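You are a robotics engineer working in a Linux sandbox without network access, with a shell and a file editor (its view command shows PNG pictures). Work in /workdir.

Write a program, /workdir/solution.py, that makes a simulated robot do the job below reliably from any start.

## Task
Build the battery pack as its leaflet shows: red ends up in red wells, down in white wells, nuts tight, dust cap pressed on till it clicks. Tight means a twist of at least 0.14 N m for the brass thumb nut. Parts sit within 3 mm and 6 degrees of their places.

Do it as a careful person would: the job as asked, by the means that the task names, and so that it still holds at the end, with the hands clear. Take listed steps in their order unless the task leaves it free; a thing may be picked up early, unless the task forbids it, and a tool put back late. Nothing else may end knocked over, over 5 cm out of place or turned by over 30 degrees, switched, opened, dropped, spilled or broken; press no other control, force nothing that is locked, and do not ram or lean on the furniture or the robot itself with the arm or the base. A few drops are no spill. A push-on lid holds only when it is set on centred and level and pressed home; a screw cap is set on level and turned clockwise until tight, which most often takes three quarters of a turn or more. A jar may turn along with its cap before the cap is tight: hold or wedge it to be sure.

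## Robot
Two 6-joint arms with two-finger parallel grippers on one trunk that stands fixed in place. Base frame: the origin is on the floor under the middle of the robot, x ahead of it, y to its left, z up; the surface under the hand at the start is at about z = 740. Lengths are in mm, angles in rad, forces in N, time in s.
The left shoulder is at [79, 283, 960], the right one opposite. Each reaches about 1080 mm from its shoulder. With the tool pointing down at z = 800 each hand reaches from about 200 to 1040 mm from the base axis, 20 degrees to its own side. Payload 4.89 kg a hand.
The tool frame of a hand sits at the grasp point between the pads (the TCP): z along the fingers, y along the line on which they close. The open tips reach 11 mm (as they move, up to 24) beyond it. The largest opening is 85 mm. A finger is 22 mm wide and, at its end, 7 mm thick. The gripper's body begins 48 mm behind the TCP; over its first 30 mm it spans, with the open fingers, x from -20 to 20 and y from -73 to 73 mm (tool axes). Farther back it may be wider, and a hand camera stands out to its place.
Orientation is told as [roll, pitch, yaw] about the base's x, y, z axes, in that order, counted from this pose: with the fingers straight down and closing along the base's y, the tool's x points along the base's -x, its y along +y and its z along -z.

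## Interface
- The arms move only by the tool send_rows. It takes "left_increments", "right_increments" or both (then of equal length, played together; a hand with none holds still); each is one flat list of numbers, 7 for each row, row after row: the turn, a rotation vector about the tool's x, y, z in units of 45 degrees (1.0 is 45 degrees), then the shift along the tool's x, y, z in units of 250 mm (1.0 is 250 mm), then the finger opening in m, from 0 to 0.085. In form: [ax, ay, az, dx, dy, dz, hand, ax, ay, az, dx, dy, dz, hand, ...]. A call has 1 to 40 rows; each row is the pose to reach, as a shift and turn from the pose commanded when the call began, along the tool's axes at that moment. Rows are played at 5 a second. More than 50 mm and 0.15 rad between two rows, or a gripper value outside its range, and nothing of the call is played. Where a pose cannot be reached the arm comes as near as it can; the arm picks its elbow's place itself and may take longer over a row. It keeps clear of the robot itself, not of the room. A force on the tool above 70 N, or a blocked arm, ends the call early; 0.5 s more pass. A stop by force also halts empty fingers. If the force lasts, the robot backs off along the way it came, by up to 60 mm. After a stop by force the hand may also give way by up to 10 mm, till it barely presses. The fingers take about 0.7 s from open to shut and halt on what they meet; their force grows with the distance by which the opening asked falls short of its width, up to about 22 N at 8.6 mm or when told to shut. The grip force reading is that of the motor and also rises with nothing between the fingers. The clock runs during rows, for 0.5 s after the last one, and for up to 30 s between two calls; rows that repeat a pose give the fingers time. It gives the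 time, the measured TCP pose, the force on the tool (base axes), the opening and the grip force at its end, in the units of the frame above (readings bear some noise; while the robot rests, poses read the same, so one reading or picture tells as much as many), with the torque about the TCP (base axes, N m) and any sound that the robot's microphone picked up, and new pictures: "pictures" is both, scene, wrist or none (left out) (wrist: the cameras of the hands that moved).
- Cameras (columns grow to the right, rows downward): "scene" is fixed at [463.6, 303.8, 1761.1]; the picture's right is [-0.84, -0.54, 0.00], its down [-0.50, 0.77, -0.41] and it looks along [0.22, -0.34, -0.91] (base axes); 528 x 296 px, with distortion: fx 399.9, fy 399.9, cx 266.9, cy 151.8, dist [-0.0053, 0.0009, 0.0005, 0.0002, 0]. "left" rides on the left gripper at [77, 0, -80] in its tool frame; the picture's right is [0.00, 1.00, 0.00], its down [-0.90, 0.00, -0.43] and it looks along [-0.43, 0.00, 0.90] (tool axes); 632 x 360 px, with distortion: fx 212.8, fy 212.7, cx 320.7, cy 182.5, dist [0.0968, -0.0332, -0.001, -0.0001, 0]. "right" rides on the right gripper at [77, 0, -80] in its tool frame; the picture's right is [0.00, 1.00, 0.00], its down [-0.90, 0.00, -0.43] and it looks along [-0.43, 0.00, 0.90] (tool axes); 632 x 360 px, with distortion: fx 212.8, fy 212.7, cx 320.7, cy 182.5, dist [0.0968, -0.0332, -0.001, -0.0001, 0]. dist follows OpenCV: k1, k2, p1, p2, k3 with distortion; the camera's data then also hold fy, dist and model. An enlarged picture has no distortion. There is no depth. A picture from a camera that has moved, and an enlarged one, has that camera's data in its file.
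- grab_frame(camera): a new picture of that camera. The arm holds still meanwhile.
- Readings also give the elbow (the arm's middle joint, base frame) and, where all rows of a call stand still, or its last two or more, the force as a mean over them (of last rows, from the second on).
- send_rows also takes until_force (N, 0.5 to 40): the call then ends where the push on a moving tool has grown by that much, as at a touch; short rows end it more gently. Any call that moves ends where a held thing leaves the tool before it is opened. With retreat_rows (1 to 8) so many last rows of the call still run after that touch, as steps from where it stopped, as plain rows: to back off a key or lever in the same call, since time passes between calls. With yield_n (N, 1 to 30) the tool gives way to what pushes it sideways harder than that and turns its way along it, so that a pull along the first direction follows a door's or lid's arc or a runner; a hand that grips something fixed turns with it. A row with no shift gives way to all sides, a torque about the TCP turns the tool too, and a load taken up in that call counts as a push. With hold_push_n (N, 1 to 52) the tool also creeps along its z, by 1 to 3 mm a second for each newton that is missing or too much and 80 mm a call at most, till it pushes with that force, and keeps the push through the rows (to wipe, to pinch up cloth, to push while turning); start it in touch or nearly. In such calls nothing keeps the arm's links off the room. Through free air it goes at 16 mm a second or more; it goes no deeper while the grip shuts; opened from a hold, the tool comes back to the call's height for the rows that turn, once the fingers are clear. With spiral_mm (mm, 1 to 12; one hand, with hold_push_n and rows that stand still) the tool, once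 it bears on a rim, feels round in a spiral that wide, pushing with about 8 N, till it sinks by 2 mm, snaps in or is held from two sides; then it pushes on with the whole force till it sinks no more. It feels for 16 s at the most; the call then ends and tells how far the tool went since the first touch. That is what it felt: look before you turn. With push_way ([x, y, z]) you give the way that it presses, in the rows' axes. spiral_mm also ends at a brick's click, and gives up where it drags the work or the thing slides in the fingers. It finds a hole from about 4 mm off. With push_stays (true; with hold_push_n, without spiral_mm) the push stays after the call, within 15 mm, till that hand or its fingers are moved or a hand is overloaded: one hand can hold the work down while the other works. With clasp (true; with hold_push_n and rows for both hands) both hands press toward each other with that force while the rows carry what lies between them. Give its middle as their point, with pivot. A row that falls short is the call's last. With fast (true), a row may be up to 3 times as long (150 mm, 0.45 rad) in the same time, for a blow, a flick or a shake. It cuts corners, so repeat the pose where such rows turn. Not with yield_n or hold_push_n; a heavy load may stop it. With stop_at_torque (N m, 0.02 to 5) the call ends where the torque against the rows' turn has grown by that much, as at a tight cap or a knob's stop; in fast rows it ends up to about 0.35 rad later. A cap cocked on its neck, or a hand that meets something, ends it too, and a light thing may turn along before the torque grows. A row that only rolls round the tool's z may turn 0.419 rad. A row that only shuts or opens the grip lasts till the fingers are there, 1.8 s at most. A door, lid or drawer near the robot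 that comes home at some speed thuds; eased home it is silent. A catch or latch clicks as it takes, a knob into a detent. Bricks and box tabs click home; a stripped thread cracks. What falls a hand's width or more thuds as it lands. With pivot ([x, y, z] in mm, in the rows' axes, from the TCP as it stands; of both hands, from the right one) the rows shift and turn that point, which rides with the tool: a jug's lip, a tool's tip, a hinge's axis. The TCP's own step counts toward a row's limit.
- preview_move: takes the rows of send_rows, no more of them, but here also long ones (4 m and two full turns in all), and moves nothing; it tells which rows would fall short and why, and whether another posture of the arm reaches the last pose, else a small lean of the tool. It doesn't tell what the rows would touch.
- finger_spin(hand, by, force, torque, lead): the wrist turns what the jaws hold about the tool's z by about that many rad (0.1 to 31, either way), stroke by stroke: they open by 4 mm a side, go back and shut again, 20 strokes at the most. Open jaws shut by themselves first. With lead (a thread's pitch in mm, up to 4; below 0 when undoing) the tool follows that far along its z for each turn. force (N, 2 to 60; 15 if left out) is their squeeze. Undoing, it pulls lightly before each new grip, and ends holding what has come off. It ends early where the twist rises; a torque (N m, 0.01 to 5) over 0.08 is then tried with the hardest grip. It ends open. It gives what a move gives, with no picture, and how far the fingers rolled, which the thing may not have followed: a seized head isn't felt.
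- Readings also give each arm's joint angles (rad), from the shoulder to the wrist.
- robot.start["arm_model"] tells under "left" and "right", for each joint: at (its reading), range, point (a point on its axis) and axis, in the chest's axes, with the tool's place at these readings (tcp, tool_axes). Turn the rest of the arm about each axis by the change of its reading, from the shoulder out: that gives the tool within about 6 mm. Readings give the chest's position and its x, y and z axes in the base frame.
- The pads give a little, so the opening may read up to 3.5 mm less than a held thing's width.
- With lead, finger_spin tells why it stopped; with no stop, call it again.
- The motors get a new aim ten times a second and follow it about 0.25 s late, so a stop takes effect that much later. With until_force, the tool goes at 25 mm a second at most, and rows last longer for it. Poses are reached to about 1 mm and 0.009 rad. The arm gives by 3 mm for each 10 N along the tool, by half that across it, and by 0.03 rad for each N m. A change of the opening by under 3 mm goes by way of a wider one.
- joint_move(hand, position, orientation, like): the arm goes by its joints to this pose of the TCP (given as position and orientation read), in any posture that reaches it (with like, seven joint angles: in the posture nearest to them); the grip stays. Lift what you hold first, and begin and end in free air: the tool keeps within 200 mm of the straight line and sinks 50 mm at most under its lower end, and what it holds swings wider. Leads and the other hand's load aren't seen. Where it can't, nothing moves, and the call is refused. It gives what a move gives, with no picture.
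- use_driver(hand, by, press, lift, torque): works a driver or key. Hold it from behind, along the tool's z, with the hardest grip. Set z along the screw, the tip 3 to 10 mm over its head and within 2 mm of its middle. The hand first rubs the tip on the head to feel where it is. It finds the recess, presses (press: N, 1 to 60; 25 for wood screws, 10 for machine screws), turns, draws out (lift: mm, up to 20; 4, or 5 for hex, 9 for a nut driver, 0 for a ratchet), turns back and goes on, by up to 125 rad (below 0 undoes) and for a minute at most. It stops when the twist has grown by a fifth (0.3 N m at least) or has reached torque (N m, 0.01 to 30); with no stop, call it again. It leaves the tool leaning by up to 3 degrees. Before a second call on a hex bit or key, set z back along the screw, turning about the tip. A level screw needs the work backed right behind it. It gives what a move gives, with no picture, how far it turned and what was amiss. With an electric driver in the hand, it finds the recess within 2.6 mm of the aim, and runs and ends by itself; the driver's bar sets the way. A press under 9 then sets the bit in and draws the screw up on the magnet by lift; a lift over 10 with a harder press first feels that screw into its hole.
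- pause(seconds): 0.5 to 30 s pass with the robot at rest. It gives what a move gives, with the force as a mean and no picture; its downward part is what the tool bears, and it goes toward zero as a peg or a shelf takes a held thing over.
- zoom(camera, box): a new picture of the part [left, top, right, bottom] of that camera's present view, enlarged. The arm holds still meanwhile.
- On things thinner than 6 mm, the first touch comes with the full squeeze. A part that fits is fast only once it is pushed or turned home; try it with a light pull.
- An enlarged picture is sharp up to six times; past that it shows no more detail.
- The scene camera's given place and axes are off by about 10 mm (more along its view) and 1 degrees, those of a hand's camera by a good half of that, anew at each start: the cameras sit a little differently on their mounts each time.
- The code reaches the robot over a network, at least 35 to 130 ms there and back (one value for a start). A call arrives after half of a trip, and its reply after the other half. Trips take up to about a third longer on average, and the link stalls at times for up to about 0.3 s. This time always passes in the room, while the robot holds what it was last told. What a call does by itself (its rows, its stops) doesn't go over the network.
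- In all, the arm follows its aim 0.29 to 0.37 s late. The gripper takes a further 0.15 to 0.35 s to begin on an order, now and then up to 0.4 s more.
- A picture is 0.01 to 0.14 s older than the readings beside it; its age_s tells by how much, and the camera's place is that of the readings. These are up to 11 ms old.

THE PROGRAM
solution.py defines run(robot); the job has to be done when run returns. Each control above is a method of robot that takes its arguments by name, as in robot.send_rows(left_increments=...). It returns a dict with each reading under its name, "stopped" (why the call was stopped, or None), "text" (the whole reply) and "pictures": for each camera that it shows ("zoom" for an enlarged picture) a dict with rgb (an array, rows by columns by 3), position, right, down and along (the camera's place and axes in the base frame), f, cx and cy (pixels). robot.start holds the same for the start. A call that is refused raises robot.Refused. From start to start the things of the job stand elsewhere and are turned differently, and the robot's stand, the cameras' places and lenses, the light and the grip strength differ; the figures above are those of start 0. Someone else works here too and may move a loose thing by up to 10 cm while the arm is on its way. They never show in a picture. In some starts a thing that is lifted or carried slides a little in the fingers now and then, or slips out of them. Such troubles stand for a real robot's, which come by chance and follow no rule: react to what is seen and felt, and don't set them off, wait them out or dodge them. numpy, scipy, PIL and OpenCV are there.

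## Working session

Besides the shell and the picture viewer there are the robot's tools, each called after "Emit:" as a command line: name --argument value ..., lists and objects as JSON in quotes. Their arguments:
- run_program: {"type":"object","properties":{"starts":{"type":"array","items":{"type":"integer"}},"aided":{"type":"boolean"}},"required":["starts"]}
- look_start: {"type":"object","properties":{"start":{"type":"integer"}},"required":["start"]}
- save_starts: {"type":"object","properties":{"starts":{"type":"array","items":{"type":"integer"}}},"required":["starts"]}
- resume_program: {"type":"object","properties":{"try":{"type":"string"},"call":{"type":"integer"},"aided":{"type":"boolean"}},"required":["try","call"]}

Start 0 reads:
time_s: 0.0
left_position: [674.3, 371.4, 1023.3]
left_orientation: [0.0, 0.0, 0.0]
left_contact_force: [0.8, 0.7, -1.0]
left_ft_torque: [0.0, -0.02, 0.01]
left_finger_gap: 85.3
left_finger_force: 0.1
left_joint angles: [-0.14, 0.293, 0.0, 1.539, 1.833, 1.571, -0.141]
left_elbow: [181.0, 432.0, 1366.3]
right_position: [606.3, -303.0, 1043.2]
right_orientation: [0.0, 0.0, 0.0]
right_contact_force: [1.9, -0.8, 0.3]
right_ft_torque: [0.0, -0.01, 0.02]
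right_finger_gap: 85.3
right_finger_force: 0.0
right_joint angles: [-0.031, 0.147, 0.0, 1.67, 1.817, 1.571, -0.031]
right_elbow: [125.6, -415.0, 1376.8]
chest position: [-0.0, -0.1, 959.9]
chest axes: [[1.0, -0.0002, 0.0], [0.0002, 1.0, 0.0], [0.0, 0.0, 1.0]]
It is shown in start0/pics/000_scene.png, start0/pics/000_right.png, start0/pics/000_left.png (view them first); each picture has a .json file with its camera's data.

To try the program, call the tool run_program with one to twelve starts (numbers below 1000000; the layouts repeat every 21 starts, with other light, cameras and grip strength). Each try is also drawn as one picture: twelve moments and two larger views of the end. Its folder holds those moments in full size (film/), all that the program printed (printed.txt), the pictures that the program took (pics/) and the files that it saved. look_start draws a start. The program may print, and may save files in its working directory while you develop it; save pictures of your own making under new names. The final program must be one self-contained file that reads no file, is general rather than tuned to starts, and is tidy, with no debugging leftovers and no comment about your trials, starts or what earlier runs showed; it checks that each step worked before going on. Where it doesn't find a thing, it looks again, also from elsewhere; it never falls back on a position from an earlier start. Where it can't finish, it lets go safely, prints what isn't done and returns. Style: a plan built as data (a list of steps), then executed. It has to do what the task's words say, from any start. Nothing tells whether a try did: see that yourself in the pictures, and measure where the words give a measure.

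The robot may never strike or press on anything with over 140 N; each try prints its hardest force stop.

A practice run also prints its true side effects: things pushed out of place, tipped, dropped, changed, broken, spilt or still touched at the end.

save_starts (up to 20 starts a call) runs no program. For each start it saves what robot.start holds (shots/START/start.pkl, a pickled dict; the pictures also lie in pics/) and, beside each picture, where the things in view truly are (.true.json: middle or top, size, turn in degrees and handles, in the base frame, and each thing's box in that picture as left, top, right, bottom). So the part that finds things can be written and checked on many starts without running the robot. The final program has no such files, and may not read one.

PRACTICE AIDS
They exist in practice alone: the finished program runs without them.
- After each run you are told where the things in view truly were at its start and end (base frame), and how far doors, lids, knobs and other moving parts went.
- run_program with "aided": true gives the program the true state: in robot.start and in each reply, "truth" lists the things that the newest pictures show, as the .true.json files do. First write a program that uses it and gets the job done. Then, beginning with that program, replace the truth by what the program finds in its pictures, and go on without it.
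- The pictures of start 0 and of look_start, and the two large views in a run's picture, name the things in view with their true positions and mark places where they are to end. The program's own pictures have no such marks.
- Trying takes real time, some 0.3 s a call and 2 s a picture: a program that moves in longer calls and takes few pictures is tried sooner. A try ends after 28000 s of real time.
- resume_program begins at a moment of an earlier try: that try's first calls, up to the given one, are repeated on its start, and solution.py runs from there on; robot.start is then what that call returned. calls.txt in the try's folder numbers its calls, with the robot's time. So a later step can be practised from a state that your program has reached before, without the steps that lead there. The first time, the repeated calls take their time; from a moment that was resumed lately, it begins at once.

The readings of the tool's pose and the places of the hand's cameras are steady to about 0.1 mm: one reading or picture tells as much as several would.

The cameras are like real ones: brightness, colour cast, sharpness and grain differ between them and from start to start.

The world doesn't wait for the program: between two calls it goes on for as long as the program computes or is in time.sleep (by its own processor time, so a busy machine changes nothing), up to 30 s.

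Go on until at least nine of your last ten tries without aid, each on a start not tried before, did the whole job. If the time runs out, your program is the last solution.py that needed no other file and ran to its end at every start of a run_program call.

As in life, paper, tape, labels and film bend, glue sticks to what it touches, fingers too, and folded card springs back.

```bash
cd /workdir; ls -laR . | head -50; cat start0/pics/*.json; nproc; free -g; python3 -V
```

```text
.:
total 16
drwxr-xr-x  4 agent agent 4096 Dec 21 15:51 .
drwxr-xr-x 22 root  root  4096 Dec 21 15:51 ..
drwxr-xr-x  2 agent agent 4096 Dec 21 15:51 pics
drwxr-xr-x  3 agent agent 4096 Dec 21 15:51 start0

./pics:
total 8
drwxr-xr-x 2 agent agent 4096 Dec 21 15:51 .
drwxr-xr-x 4 agent agent 4096 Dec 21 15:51 ..

./start0:
total 12
drwxr-xr-x 3 agent agent 4096 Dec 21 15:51 .
drwxr-xr-x 4 agent agent 4096 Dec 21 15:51 ..
drwxr-xr-x 2 agent agent 4096 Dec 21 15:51 pics

./start0/pics:
total 896
drwxr-xr-x 2 agent agent   4096 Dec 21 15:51 .
drwxr-xr-x 3 agent agent   4096 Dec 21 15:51 ..
-rw-r--r-- 1 agent agent    273 Jan  1  1970 000_left.json
-rw-r--r-- 1 agent agent 304508 Jan  1  1970 000_left.png
-rw-r--r-- 1 agent agent    274 Jan  1  1970 000_right.json
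-rw-r--r-- 1 agent agent 327475 Jan  1  1970 000_right.png
-rw-r--r-- 1 agent agent    273 Jan  1  1970 000_scene.json
-rw-r--r-- 1 agent agent 259945 Jan  1  1970 000_scene.png
{"position": [597.8, 371.2, 1102.1], "right": [0.0016, 1.0, -0.0008], "down": [0.9025, -0.001, 0.4308], "along": [0.4308, -0.0013, -0.9025], "f": 212.8, "cx": 320.7, "cy": 182.5, "fy": 212.7, "dist": [0.0968, -0.0332, -0.001, -0.0001, 0], "model": "radial", "age_s": 0.035}{"position": [529.0, -302.9, 1122.5], "right": [0.0012, 1.0, -0.001], "down": [0.9024, -0.0007, 0.4309], "along": [0.4309, -0.0015, -0.9024], "f": 212.8, "cx": 320.7, "cy": 182.5, "fy": 212.7, "dist": [0.0968, -0.0332, -0.001, -0.0001, 0], "model": "radial", "age_s": 0.032}{"position": [463.6, 303.8, 1761.1], "right": [-0.8389, -0.5443, 0.0], "down": [-0.4974, 0.7666, -0.406], "along": [0.221, -0.3406, -0.9139], "f": 399.9, "cx": 266.9, "cy": 151.8, "fy": 399.9, "dist": [-0.0053, 0.0009, 0.0005, 0.0002, 0], "model": "radial", "age_s": 0.064}2
               total        used        free      shared  buff/cache   available
Mem:               3           0           3           0           0           3
Swap:              0           0           0
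Python 3.13.15
```

View /workdir/start0/pics/000_scene.png

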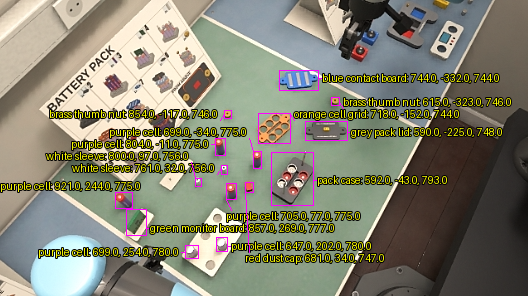

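View /workdir/start0/pics/000_right.png

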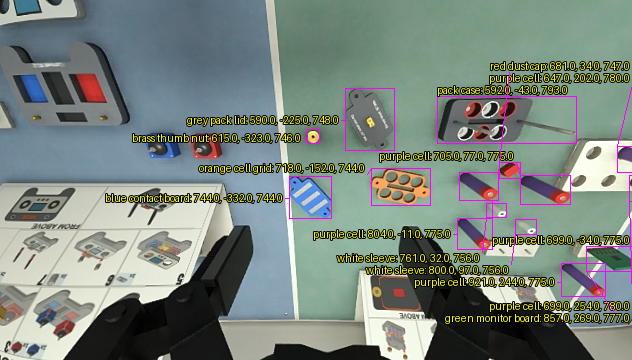

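View /workdir/start0/pics/000_left.png

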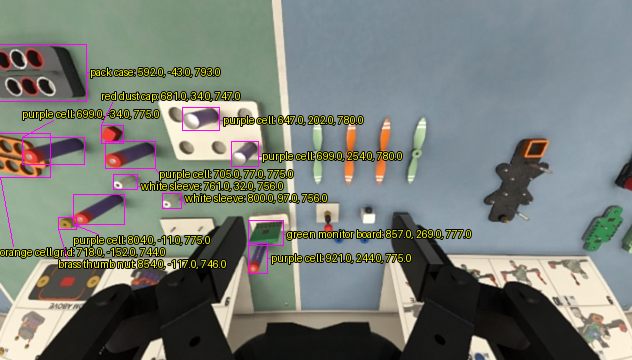

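```bash
cd /workdir; cat > solution.py <<'EOF'
import pickle, numpy as np
from PIL import Image
def run(robot):
    s=robot.start
    print({k:(v if k not in('pictures',) else list(v)) for k,v in s.items()})
    print(dir(robot))
    boxes={'leaf':[30,0,230,140],'l1':[40,10,140,80],'l2':[100,0,200,70],'l3':[60,60,160,140],'l4':[130,40,230,120],'case':[255,145,335,210],'parts':[245,60,355,150],'cells':[150,100,275,215],'tray':[105,185,255,285]}
    for n,b in boxes.items():
        r=robot.zoom(camera='scene',box=b)
        p=r['pictures']['zoom']
        print(n,{k:(v if k!='rgb' else v.shape) for k,v in p.items()})
        Image.fromarray(p['rgb']).save(n+'.png')
    print(r['text'])
EOF
```

```text
(no output)
```

Emit:
run_program --starts '[0]' --aided true

```text
start 0: the program ran to its end; ended at 2 s after 9 calls; force stops 0; side effects: none; picture: runs/001_start0/film.png
truly, at the start (base frame, mm): pack case middle [592.0, -43.0, 793.0], turned -91.0 degrees; purple cell middle [705.0, 77.0, 775.0], turned 111.0 degrees; purple cell middle [647.0, 202.0, 780.0], turned -40.0 degrees; purple cell middle [921.0, 244.0, 775.0], turned -111.0 degrees; purple cell middle [699.0, 254.0, 780.0], turned 60.0 degrees; purple cell middle [804.0, -11.0, 775.0], turned 31.0 degrees; purple cell middle [699.0, -34.0, 775.0], turned 39.0 degrees; green monitor board middle [857.0, 269.0, 777.0], turned -85.0 degrees; white sleeve middle [761.0, 32.0, 756.0], turned 12.0 degrees; white sleeve middle [800.0, 97.0, 756.0], turned -84.0 degrees; orange cell grid middle [718.0, -152.0, 744.0], turned -103.0 degrees; blue contact board middle [744.0, -332.0, 744.0], turned 40.0 degrees; grey pack lid middle [590.0, -225.0, 748.0], turned 33.0 degrees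; brass thumb nut middle [854.0, -117.0, 746.0], turned 68.0 degrees; brass thumb nut middle [615.0, -323.0, 746.0], turned 56.0 degrees; red dust cap middle [681.0, 34.0, 747.0], turned 137.0 degrees
truly, at the end (base frame, mm): pack case middle [592.0, -43.0, 793.0], turned -91.0 degrees; purple cell middle [705.0, 77.0, 775.0], turned 111.0 degrees; purple cell middle [647.0, 202.0, 780.0], turned -40.0 degrees; purple cell middle [921.0, 244.0, 775.0], turned -111.0 degrees; purple cell middle [699.0, 254.0, 780.0], turned 60.0 degrees; purple cell middle [804.0, -11.0, 775.0], turned 31.0 degrees; purple cell middle [699.0, -34.0, 775.0], turned 39.0 degrees; green monitor board middle [857.0, 269.0, 777.0], turned -85.0 degrees; white sleeve middle [761.0, 32.0, 756.0], turned 12.0 degrees; white sleeve middle [800.0, 97.0, 756.0], turned -84.0 degrees; orange cell grid middle [718.0, -152.0, 744.0], turned -103.0 degrees; blue contact board middle [744.0, -332.0, 744.0], turned 40.0 degrees; grey pack lid middle [590.0, -225.0, 748.0], turned 33.0 degrees; brass thumb nut middle [854.0, -117.0, 746.0], turned 68.0 degrees; brass thumb nut middle [615.0, -323.0, 746.0], turned 56.0 degrees; red dust cap middle [681.0, 34.0, 747.0], turned 137.0 degrees
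of__', '__static_attributes__', '__str__', '__subclasshook__', '__weakref__', '_answer', '_n', 'start']
leaf {'position': array([ 463.6,  303.8, 1761.1]), 'right': array([-0.8389, -0.5443,  0.    ]), 'down': array([-0.4974,  0.7666, -0.406 ]), 'along': array([ 0.221 , -0.3406, -0.9139]), 'f': 842.3, 'cx': 553.1, 'cy': 321.0, 'age_s': 0.076, 'rgb': (296, 528, 3)}
l1 {'position': array([ 463.6,  303.8, 1761.1]), 'right': array([-0.8389, -0.5443,  0.    ]), 'down': array([-0.4974,  0.7666, -0.406 ]), 'along': array([ 0.221 , -0.3406, -0.9139]), 'f': 1683.6, 'cx': 1010.5, 'cy': 599.0, 'age_s': 0.105, 'rgb': (296, 528, 3)}
l2 {'position': array([ 463.6,  303.8, 1761.1]), 'right': array([-0.8389, -0.5443,  0.    ]), 'down': array([-0.4974,  0.7666, -0.406 ]), 'along': array([ 0.221 , -0.3406, -0.9139]), 'f': 1685.7, 'cx': 757.5, 'cy': 641.3, 'age_s': 0.06, 'rgb': (296, 528, 3)}
l3 {'position': array([ 463.6,  303.8, 1761.1]), 'right': array([-0.8389, -0.5443,  0.    ]), 'down': array([-0.4974,  0.7666, -0.406 ]), 'along': array([ 0.221 , -0.3406, -0.9139]), 'f': 1476.2, 'cx': 844.2, 'cy': 339.6, 'age_s': 0.109, 'rgb': (296, 528, 3)}
l4 {'position': array([ 463.6,  303.8, 1761.1]), 'right': array([-0.8389, -0.5443,  0.    ]), 'down': array([-0.4974,  0.7666, -0.406 ]), 'along': array([ 0.221 , -0.3406, -0.9139]), 'f': 1476.2, 'cx': 585.0, 'cy': 413.5, 'age_s': 0.081, 'rgb': (296, 528, 3)}
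case {'position': array([ 463.6,  303.8, 1761.1]), 'right': array([-0.8389, -0.5443,  0.    ]), 'down': array([-0.4974,  0.7666, -0.406 ]), 'along': array([ 0.221 , -0.3406, -0.9139]), 'f': 1821.3, 'cx': 135.8, 'cy': 30.9, 'age_s': 0.053, 'rgb': (296, 528, 3)}
parts {'position': array([ 463.6,  303.8, 1761.1]), 'right': array([-0.8389, -0.5443,  0.    ]), 'down': array([-0.4974,  0.7666, -0.406 ]), 'along': array([ 0.221 , -0.3406, -0.9139]), 'f': 1315.6, 'cx': 155.0, 'cy': 302.1, 'age_s': 0.065, 'rgb': (296, 528, 3)}
cells {'position': array([ 463.6,  303.8, 1761.1]), 'right': array([-0.8389, -0.5443,  0.    ]), 'down': array([-0.4974,  0.7666, -0.406 ]), 'along': array([ 0.221 , -0.3406, -0.9139]), 'f': 1029.7, 'cx': 404.1, 'cy': 133.4, 'age_s': 0.057, 'rgb': (296, 528, 3)}
tray {'position': array([ 463.6,  303.8, 1761.1]), 'right': array([-0.8389, -0.5443,  0.    ]), 'down': array([-0.4974,  0.7666, -0.406 ]), 'along': array([ 0.221 , -0.3406, -0.9139]), 'f': 1183.5, 'cx': 521.4, 'cy': -98.5, 'age_s': 0.059, 'rgb': (296, 528, 3)}
2.96 times; it has an f, cx and cy of its own
```

Emit:
save_starts --starts '[0,1,2,3,4,5,6,7,8,9]'

```text
shots/0: start.pkl, pics/000_scene.true.json, pics/000_right.true.json, pics/000_left.true.json
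shots/1: start.pkl, pics/000_scene.true.json, pics/000_right.true.json, pics/000_left.true.json
shots/2: start.pkl, pics/000_scene.true.json, pics/000_right.true.json, pics/000_left.true.json
shots/3: start.pkl, pics/000_scene.true.json, pics/000_right.true.json, pics/000_left.true.json
shots/4: start.pkl, pics/000_scene.true.json, pics/000_right.true.json, pics/000_left.true.json
shots/5: start.pkl, pics/000_scene.true.json, pics/000_right.true.json, pics/000_left.true.json
shots/6: start.pkl, pics/000_scene.true.json, pics/000_right.true.json, pics/000_left.true.json
shots/7: start.pkl, pics/000_scene.true.json, pics/000_right.true.json, pics/000_left.true.json
shots/8: start.pkl, pics/000_scene.true.json, pics/000_right.true.json, pics/000_left.true.json
shots/9: start.pkl, pics/000_scene.true.json, pics/000_right.true.json, pics/000_left.true.json
```

```bash
cd /workdir; ls -R runs/001_start0 shots/0; cat runs/001_start0/printed.txt | head -c 9000; cat shots/0/pics/000_scene.true.json
```

```text
runs/001_start0:
calls.txt
case.png
cells.png
film
film.png
l1.png
l2.png
l3.png
l4.png
leaf.png
parts.png
pics
printed.txt
solution.py
tray.png

runs/001_start0/film:
00_0s.png
01_0s.png
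02_0s.png
03_0s.png
04_0s.png
05_0s.png
06_2s.png
07_2s.png
08_2s.png
09_2s.png
10_2s.png
11_2s.png

runs/001_start0/pics:
000_left.json
000_left.png
000_right.json
000_right.png
000_scene.json
000_scene.png
001_zoom.json
001_zoom.png
002_zoom.json
002_zoom.png
003_zoom.json
003_zoom.png
004_zoom.json
004_zoom.png
005_zoom.json
005_zoom.png
006_zoom.json
006_zoom.png
007_zoom.json
007_zoom.png
008_zoom.json
008_zoom.png
009_zoom.json
009_zoom.png

shots/0:
pics
start.pkl

shots/0/pics:
000_left.json
000_left.png
000_left.true.json
000_right.json
000_right.png
000_right.true.json
000_scene.json
000_scene.png
000_scene.true.json
{'stopped': None, 'text': 'time_s: 0.0\nleft_position: [674.3, 371.4, 1023.3]\nleft_orientation: [0.0, 0.0, 0.0]\nleft_contact_force: [0.8, 0.7, -1.0]\nleft_ft_torque: [0.0, -0.02, 0.01]\nleft_finger_gap: 85.3\nleft_finger_force: 0.1\nleft_joint angles: [-0.14, 0.293, 0.0, 1.539, 1.833, 1.571, -0.141]\nleft_elbow: [181.0, 432.0, 1366.3]\nright_position: [606.3, -303.0, 1043.2]\nright_orientation: [0.0, 0.0, 0.0]\nright_contact_force: [1.9, -0.8, 0.3]\nright_ft_torque: [0.0, -0.01, 0.02]\nright_finger_gap: 85.3\nright_finger_force: 0.0\nright_joint angles: [-0.031, 0.147, 0.0, 1.67, 1.817, 1.571, -0.031]\nright_elbow: [125.6, -415.0, 1376.8]\nchest position: [-0.0, -0.1, 959.9]\nchest axes: [[1.0, -0.0002, 0.0], [0.0002, 1.0, 0.0], [0.0, 0.0, 1.0]]', 'time_s': 0.0, 'left_position': [674.3, 371.4, 1023.3], 'left_orientation': [0.0, 0.0, 0.0], 'left_contact_force': [0.8, 0.7, -1.0], 'left_ft_torque': [0.0, -0.02, 0.01], 'left_finger_gap': 85.3, 'left_finger_force': 0.1, 'left_joint angles': [-0.14, 0.293, 0.0, 1.539, 1.833, 1.571, -0.141], 'left_elbow': [181.0, 432.0, 1366.3], 'right_position': [606.3, -303.0, 1043.2], 'right_orientation': [0.0, 0.0,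 0.0], 'right_contact_force': [1.9, -0.8, 0.3], 'right_ft_torque': [0.0, -0.01, 0.02], 'right_finger_gap': 85.3, 'right_finger_force': 0.0, 'right_joint angles': [-0.031, 0.147, 0.0, 1.67, 1.817, 1.571, -0.031], 'right_elbow': [125.6, -415.0, 1376.8], 'chest position': [-0.0, -0.1, 959.9], 'chest axes': [[1.0, -0.0002, 0.0], [0.0002, 1.0, 0.0], [0.0, 0.0, 1.0]], 'truth': [{'name': 'pack case', 'centre': [592.0, -43.0, 793.0], 'size': [118.0, 66.0, 107.0], 'yaw': -91.0, 'tilt': 0, 'foot_top_z': [740.0, 847.0]}, {'name': 'purple cell', 'centre': [705.0, 77.0, 775.0], 'size': [21.0, 21.0, 70.0], 'yaw': 111.0, 'tilt': 0, 'foot_top_z': [740.0, 810.0]}, {'name': 'purple cell', 'centre': [647.0, 202.0, 780.0], 'size': [21.0, 21.0, 70.0], 'yaw': -40.0, 'tilt': 180, 'foot_top_z': [745.0, 815.0]}, {'name': 'purple cell', 'centre': [921.0, 244.0, 775.0], 'size': [21.0, 21.0, 70.0], 'yaw': -111.0, 'tilt': 0, 'foot_top_z': [740.0, 810.0]}, {'name': 'purple cell', 'centre': [699.0, 254.0, 780.0], 'size': [21.0, 21.0, 70.0], 'yaw': 60.0, 'tilt': 180, 'foot_top_z': [745.0, 815.0]}, {'name': 'purple cell', 'centre': [804.0, -11.0, 775.0], 'size': [21.0, 21.0, 70.0], 'yaw': 31.0, 'tilt': 0, 'foot_top_z': [740.0, 810.0]}, {'name': 'purple cell', 'centre': [699.0, -34.0, 775.0], 'size': [21.0, 21.0, 70.0], 'yaw': 39.0, 'tilt': 0, 'foot_top_z': [740.0, 810.0]}, {'name': 'green monitor board', 'centre': [857.0, 269.0, 777.0], 'size': [52.0, 7.0, 64.0], 'yaw': -85.0, 'tilt': 0, 'foot_top_z': [745.0, 809.0]}, {'name': 'white sleeve', 'centre': [761.0, 32.0, 756.0], 'size': [13.0, 13.0, 32.0], 'yaw': 12.0, 'tilt': 0, 'foot_top_z': [740.0, 772.0]}, {'name': 'white sleeve', 'centre': [800.0, 97.0, 756.0], 'size': [13.0, 13.0, 32.0], 'yaw': -84.0, 'tilt': 0, 'foot_top_z': [740.0, 772.0]}, {'name':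 'orange cell grid', 'centre': [718.0, -152.0, 744.0], 'size': [116.0, 65.0, 8.0], 'yaw': -103.0, 'tilt': 0, 'foot_top_z': [740.0, 748.0]}, {'name': 'blue contact board', 'centre': [744.0, -332.0, 744.0], 'size': [116.0, 58.0, 8.0], 'yaw': 40.0, 'tilt': 0, 'foot_top_z': [740.0, 748.0]}, {'name': 'grey pack lid', 'centre': [590.0, -225.0, 748.0], 'size': [116.0, 58.0, 17.0], 'yaw': 33.0, 'tilt': 0, 'foot_top_z': [740.0, 757.0]}, {'name': 'brass thumb nut', 'centre': [854.0, -117.0, 746.0], 'size': [22.0, 22.0, 12.0], 'yaw': 68.0, 'tilt': 0, 'foot_top_z': [740.0, 752.0]}, {'name': 'brass thumb nut', 'centre': [615.0, -323.0, 746.0], 'size': [22.0, 22.0, 12.0], 'yaw': 56.0, 'tilt': 0, 'foot_top_z': [740.0, 752.0]}, {'name': 'red dust cap', 'centre': [681.0, 34.0, 747.0], 'size': [23.0, 16.0, 14.0], 'yaw': 137.0, 'tilt': 0, 'foot_top_z': [740.0, 754.0]}], 'pictures': ['scene', 'right', 'left'], 'arm_model': {'left': {'at': [-0.14032, 0.29322, 0.0, 1.53973, 1.83294, 1.5708, -0.1405], 'range': [[-2.96706, 2.96706], [-1.65806, 1.95477], [0.0, 0.0], [0.03491, 2.86234], [-1.15192, 4.76475], [-2.96706, 2.96706], [-3.05433, 3.05433]], 'point': [[60.0, 420.0, 0.0], [79.3, 283.4, 0.0], [79.3, 283.4, 0.0], [182.6, 430.2, 406.9], [557.5, 483.2, 305.3], [575.3, 357.5, 305.3], [674.3, 371.4, 205.3]], 'axis': [[0.0, 0.0, -1.0], [-0.1399, 0.9902, 0.0], [0.0, 0.0, 0.0], [-0.1399, 0.9902, 0.0], [0.1399, -0.9902, 0.0], [0.9902, 0.1399, 0.0], [0.0, 0.0001, 1.0]], 'slides': [False, False, False, False, False, False, False], 'tcp': [674.3, 371.4, 63.2], 'tool_axes': [[-1.0, 0.0002, 0.0], [0.0002, 1.0, -0.0001], [0.0, -0.0001, -1.0]]}, 'right': {'at': [-0.03089, 0.14661, 0.0, 1.66958, 1.81619, 1.57097, -0.03072], 'range': [[-2.96706, 2.96706], [-1.65806, 1.95477], [0.0, 0.0], [0.03491, 2.86234],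 [-1.15192, 4.76475], [-2.96706, 2.96706], [-3.05433, 3.05433]], 'point': [[60.0, -420.0, 0.0], [64.3, -282.1, 0.0], [64.3, -282.1, 0.0], [122.2, -414.9, 420.4], [502.3, -426.7, 325.3], [506.3, -299.8, 325.3], [606.2, -302.9, 225.3]], 'axis': [[0.0, 0.0, 1.0], [0.0309, 0.9995, 0.0], [0.0, 0.0, 0.0], [0.0309, 0.9995, 0.0], [-0.0309, -0.9995, 0.0], [-0.9995, 0.0309, 0.0], [0.0, -0.0001, -1.0]], 'slides': [False, False, False, False, False, False, False], 'tcp': [606.2, -302.9, 83.2], 'tool_axes': [[-1.0, 0.0002, 0.0], [0.0002, 1.0, -0.0001], [0.0, -0.0001, -1.0]]}}}
['Refused', '__class__', '__delattr__', '__dict__', '__dir__', '__doc__', '__eq__', '__firstlineno__', '__format__', '__ge__', '__getattr__', '__getattribute__', '__getstate__', '__gt__', '__hash__', '__init__', '__init_subclass__', '__le__', '__lt__', '__module__', '__ne__', '__new__', '__reduce__', '__reduce_ex__', '__repr__', '__setattr__', '__sizeof__', '__static_attributes__', '__str__', '__subclasshook__', '__weakref__', '_answer', '_n', 'start']
leaf {'position': array([ 463.6,  303.8, 1761.1]), 'right': array([-0.8389, -0.5443,  0.    ]), 'down': array([-0.4974,  0.7666, -0.406 ]), 'along': array([ 0.221 , -0.3406, -0.9139]), 'f': 842.3, 'cx': 553.1, 'cy': 321.0, 'age_s': 0.076, 'rgb': (296, 528, 3)}
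l1 {'position': array([ 463.6,  303.8, 1761.1]), 'right': array([-0.8389, -0.5443,  0.    ]), 'down': array([-0.4974,  0.7666, -0.406 ]), 'along': array([ 0.221 , -0.3406, -0.9139]), 'f': 1683.6, 'cx': 1010.5, 'cy': 599.0, 'age_s': 0.105, 'rgb': (296, 528, 3)}
l2 {'position': array([ 463.6,  303.8, 1761.1]), 'right': array([-0.8389, -0.5443,  0.    ]), 'down': array([-0.4974,  0.7666, -0.406 ]), 'along': array([ 0.221 , -0.3406, -0.9139]), 'f': 1685.7, 'cx': 757.5, 'cy': 641.3, 'age_s': 0.06, 'rgb': (296, 528, 3)}
l3 {'position': array([ 463.6,  303.8, 1761.1]), 'right': array([-0.8389, -0.5443,  0.    ]), 'down': array([-0.4974,  0.7666, -0.406 ]), 'along': array([ 0.221 , -0.3406, -0.9139]), 'f': 1476.2, 'cx': 844.2, 'cy': 339.6, 'age_s': 0.109, 'rgb': (296, 528, 3)}
l4 {'position': array([ 463.6,  303.8, 1761.1]), 'right': array([-0.8389, -0.5443,  0.    ]), 'down': array([-0.4974,  0.7666, -0.406 ]), 'along': array([ 0.221 , -0.3406, -0.9139]), 'f': 1476.2, 'cx': 585.0, 'cy': 413.5, 'age_s': 0.081, 'rgb': (296, 528, 3)}
case {'position': array([ 463.6,  303.8, 1761.1]), 'right': array([-0.8389, -0.5443,  0.    ]), 'down': array([-0.4974,  0.7666, -0.406 ]), 'along': array([ 0.221 , -0.3406, -0.9139]), 'f': 1821.3, 'cx': 135.8, 'cy': 30.9, 'age_s': 0.053, 'rgb': (296, 528, 3)}
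parts {'position': array([ 463.6,  303.8, 1761.1]), 'right': array([-0.8389, -0.5443,  0.    ]), 'down': array([-0.4974,  0.7666, -0.406 ]), 'along': array([ 0.221 , -0.3406, -0.9139]), 'f': 1315.6, 'cx': 155.0, 'cy': 302.1, 'age_s': 0.065, 'rgb': (296, 528, 3)}
cells {'position': array([ 463.6,  303.8, 1761.1]), 'right': array([-0.8389, -0.5443,  0.    ]), 'down': array([-0.4974,  0.7666, -0.406 ]), 'along': array([ 0.221 , -0.3406, -0.9139]), 'f': 1029.7, 'cx': 404.1, 'cy': 133.4, 'age_s': 0.057, 'rgb': (296, 528, 3)}
tray {'position': array([ 463.6,  303.8, 1761.1]), 'right': array([-0.8389, -0.5443,  0.    ]), 'down': array([-0.4974,  0.7666, -0.406 ]), 'along': array([ 0.221 , -0.3406, -0.9139]), 'f': 1183.5, 'cx': 521.4, 'cy': -98.5, 'age_s': 0.059, 'rgb': (296, 528, 3)}
2.96 times; it has an f, cx and cy of its own
{"time_s": 0.0, "things": [{"name": "pack case", "centre": [592.0, -43.0, 793.0], "size": [118.0, 66.0, 107.0], "yaw": -91.0, "tilt": 0, "foot_top_z": [740.0, 847.0], "box": [271, 152, 313, 205]}, {"name": "purple cell", "centre": [705.0, 77.0, 775.0], "size": [21.0, 21.0, 70.0], "yaw": 111.0, "tilt": 0, "foot_top_z": [740.0, 810.0], "box": [226, 183, 236, 199]}, {"name": "purple cell", "centre": [647.0, 202.0, 780.0], "size": [21.0, 21.0, 70.0], "yaw": -40.0, "tilt": 180, "foot_top_z": [745.0, 815.0], "box": [216, 237, 227, 251]}, {"name": "purple cell", "centre": [921.0, 244.0, 775.0], "size": [21.0, 21.0, 70.0], "yaw": -111.0, "tilt": 0, "foot_top_z": [740.0, 810.0], "box": [115, 192, 132, 208]}, {"name": "purple cell", "centre": [699.0, 254.0, 780.0], "size": [21.0, 21.0, 70.0], "yaw": 60.0, "tilt": 180, "foot_top_z": [745.0, 815.0], "box": [185, 245, 198, 258]}, {"name": "purple cell", "centre": [804.0, -11.0, 775.0], "size": [21.0, 21.0, 70.0], "yaw":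 31.0, "tilt": 0, "foot_top_z": [740.0, 810.0], "box": [215, 138, 225, 155]}, {"name": "purple cell", "centre": [699.0, -34.0, 775.0], "size": [21.0, 21.0, 70.0], "yaw": 39.0, "tilt": 0, "foot_top_z": [740.0, 810.0], "box": [253, 151, 261, 168]}, {"name": "green monitor board", "centre": [857.0, 269.0, 777.0], "size": [52.0, 7.0, 64.0], "yaw": -85.0, "tilt": 0, "foot_top_z": [745.0, 809.0], "box": [126, 209, 146, 235]}, {"name": "white sleeve", "centre": [761.0, 32.0, 756.0], "size": [13.0, 13.0, 32.0], "yaw": 12.0, "tilt": 0, "foot_top_z": [740.0, 772.0], "box": [221, 165, 227, 174]}, {"name": "white sleeve", "centre": [800.0, 97.0, 756.0], "size": [13.0, 13.0, 32.0], "yaw": -84.0, "tilt": 0, "foot_top_z": [740.0, 772.0], "box": [195, 178, 201, 186]}, {"name": "orange cell grid", "centre": [718.0, -152.0, 744.0], "size": [116.0, 65.0, 8.0], "yaw": -103.0, "tilt": 0, "foot_top_z": [740.0, 748.0], "box": [258, 113, 290, 143]}, {"name": "blue contact board", "centre": [744.0, -332.0, 744.0], "size": [116.0, 58.0, 8.0], "yaw": 40.0, "tilt": 0, "foot_top_z": [740.0, 748.0], "box": [279, 70, 318, 90]}, {"name": "grey pack lid", "centre": [590.0, -225.0, 748.0], "size": [116.0, 58.0, 17.0], "yaw": 33.0, "tilt": 0, "foot_top_z": [740.0, 757.0], "box": [305, 121, 347, 140]}, {"name": "brass thumb nut", "centre": [854.0, -117.0, 746.0], "size": [22.0, 22.0, 12.0], "yaw": 68.0, "tilt": 0, "foot_top_z": [740.0, 752.0], "box": [224, 110, 231, 118]}, {"name": "brass thumb nut", "centre": [615.0, -323.0, 746.0], "size": [22.0, 22.0, 12.0], "yaw": 56.0, "tilt": 0, "foot_top_z": [740.0, 752.0], "box": [331, 97, 339, 105]}, {"name": "red dust cap", "centre": [681.0, 34.0, 747.0], "size": [23.0, 16.0, 14.0], "yaw": 137.0, "tilt": 0, "foot_top_z": [740.0, 754.0], "box": [245, 182, 253, 192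]}]}
```

```bash
cd /workdir; cat > mont.py <<'EOF'
import sys
from PIL import Image
def mont(files,out,cols=2,scale=1):
    ims=[Image.open(f).convert('RGB') for f in files]
    w=max(i.width for i in ims);h=max(i.height for i in ims)
    w=int(w*scale);h=int(h*scale)
    rows=(len(ims)+cols-1)//cols
    M=Image.new('RGB',(w*cols,h*rows))
    for k,i in enumerate(ims):
        M.paste(i.resize((int(i.width*scale),int(i.height*scale)),Image.LANCZOS),((k%cols)*w,(k//cols)*h))
    M.save(out)
if __name__=='__main__':
    mont(sys.argv[4:],sys.argv[1],int(sys.argv[2]),float(sys.argv[3]))
EOF
mkdir -p v; R=runs/001_start0; python3 mont.py v/a.png 2 1.6 $R/l1.png $R/l2.png $R/l3.png $R/l4.png;  python3 mont.py v/b.png 2 1.6 $R/case.png $R/parts.png $R/cells.png $R/tray.png
```

```text
(no output)
```

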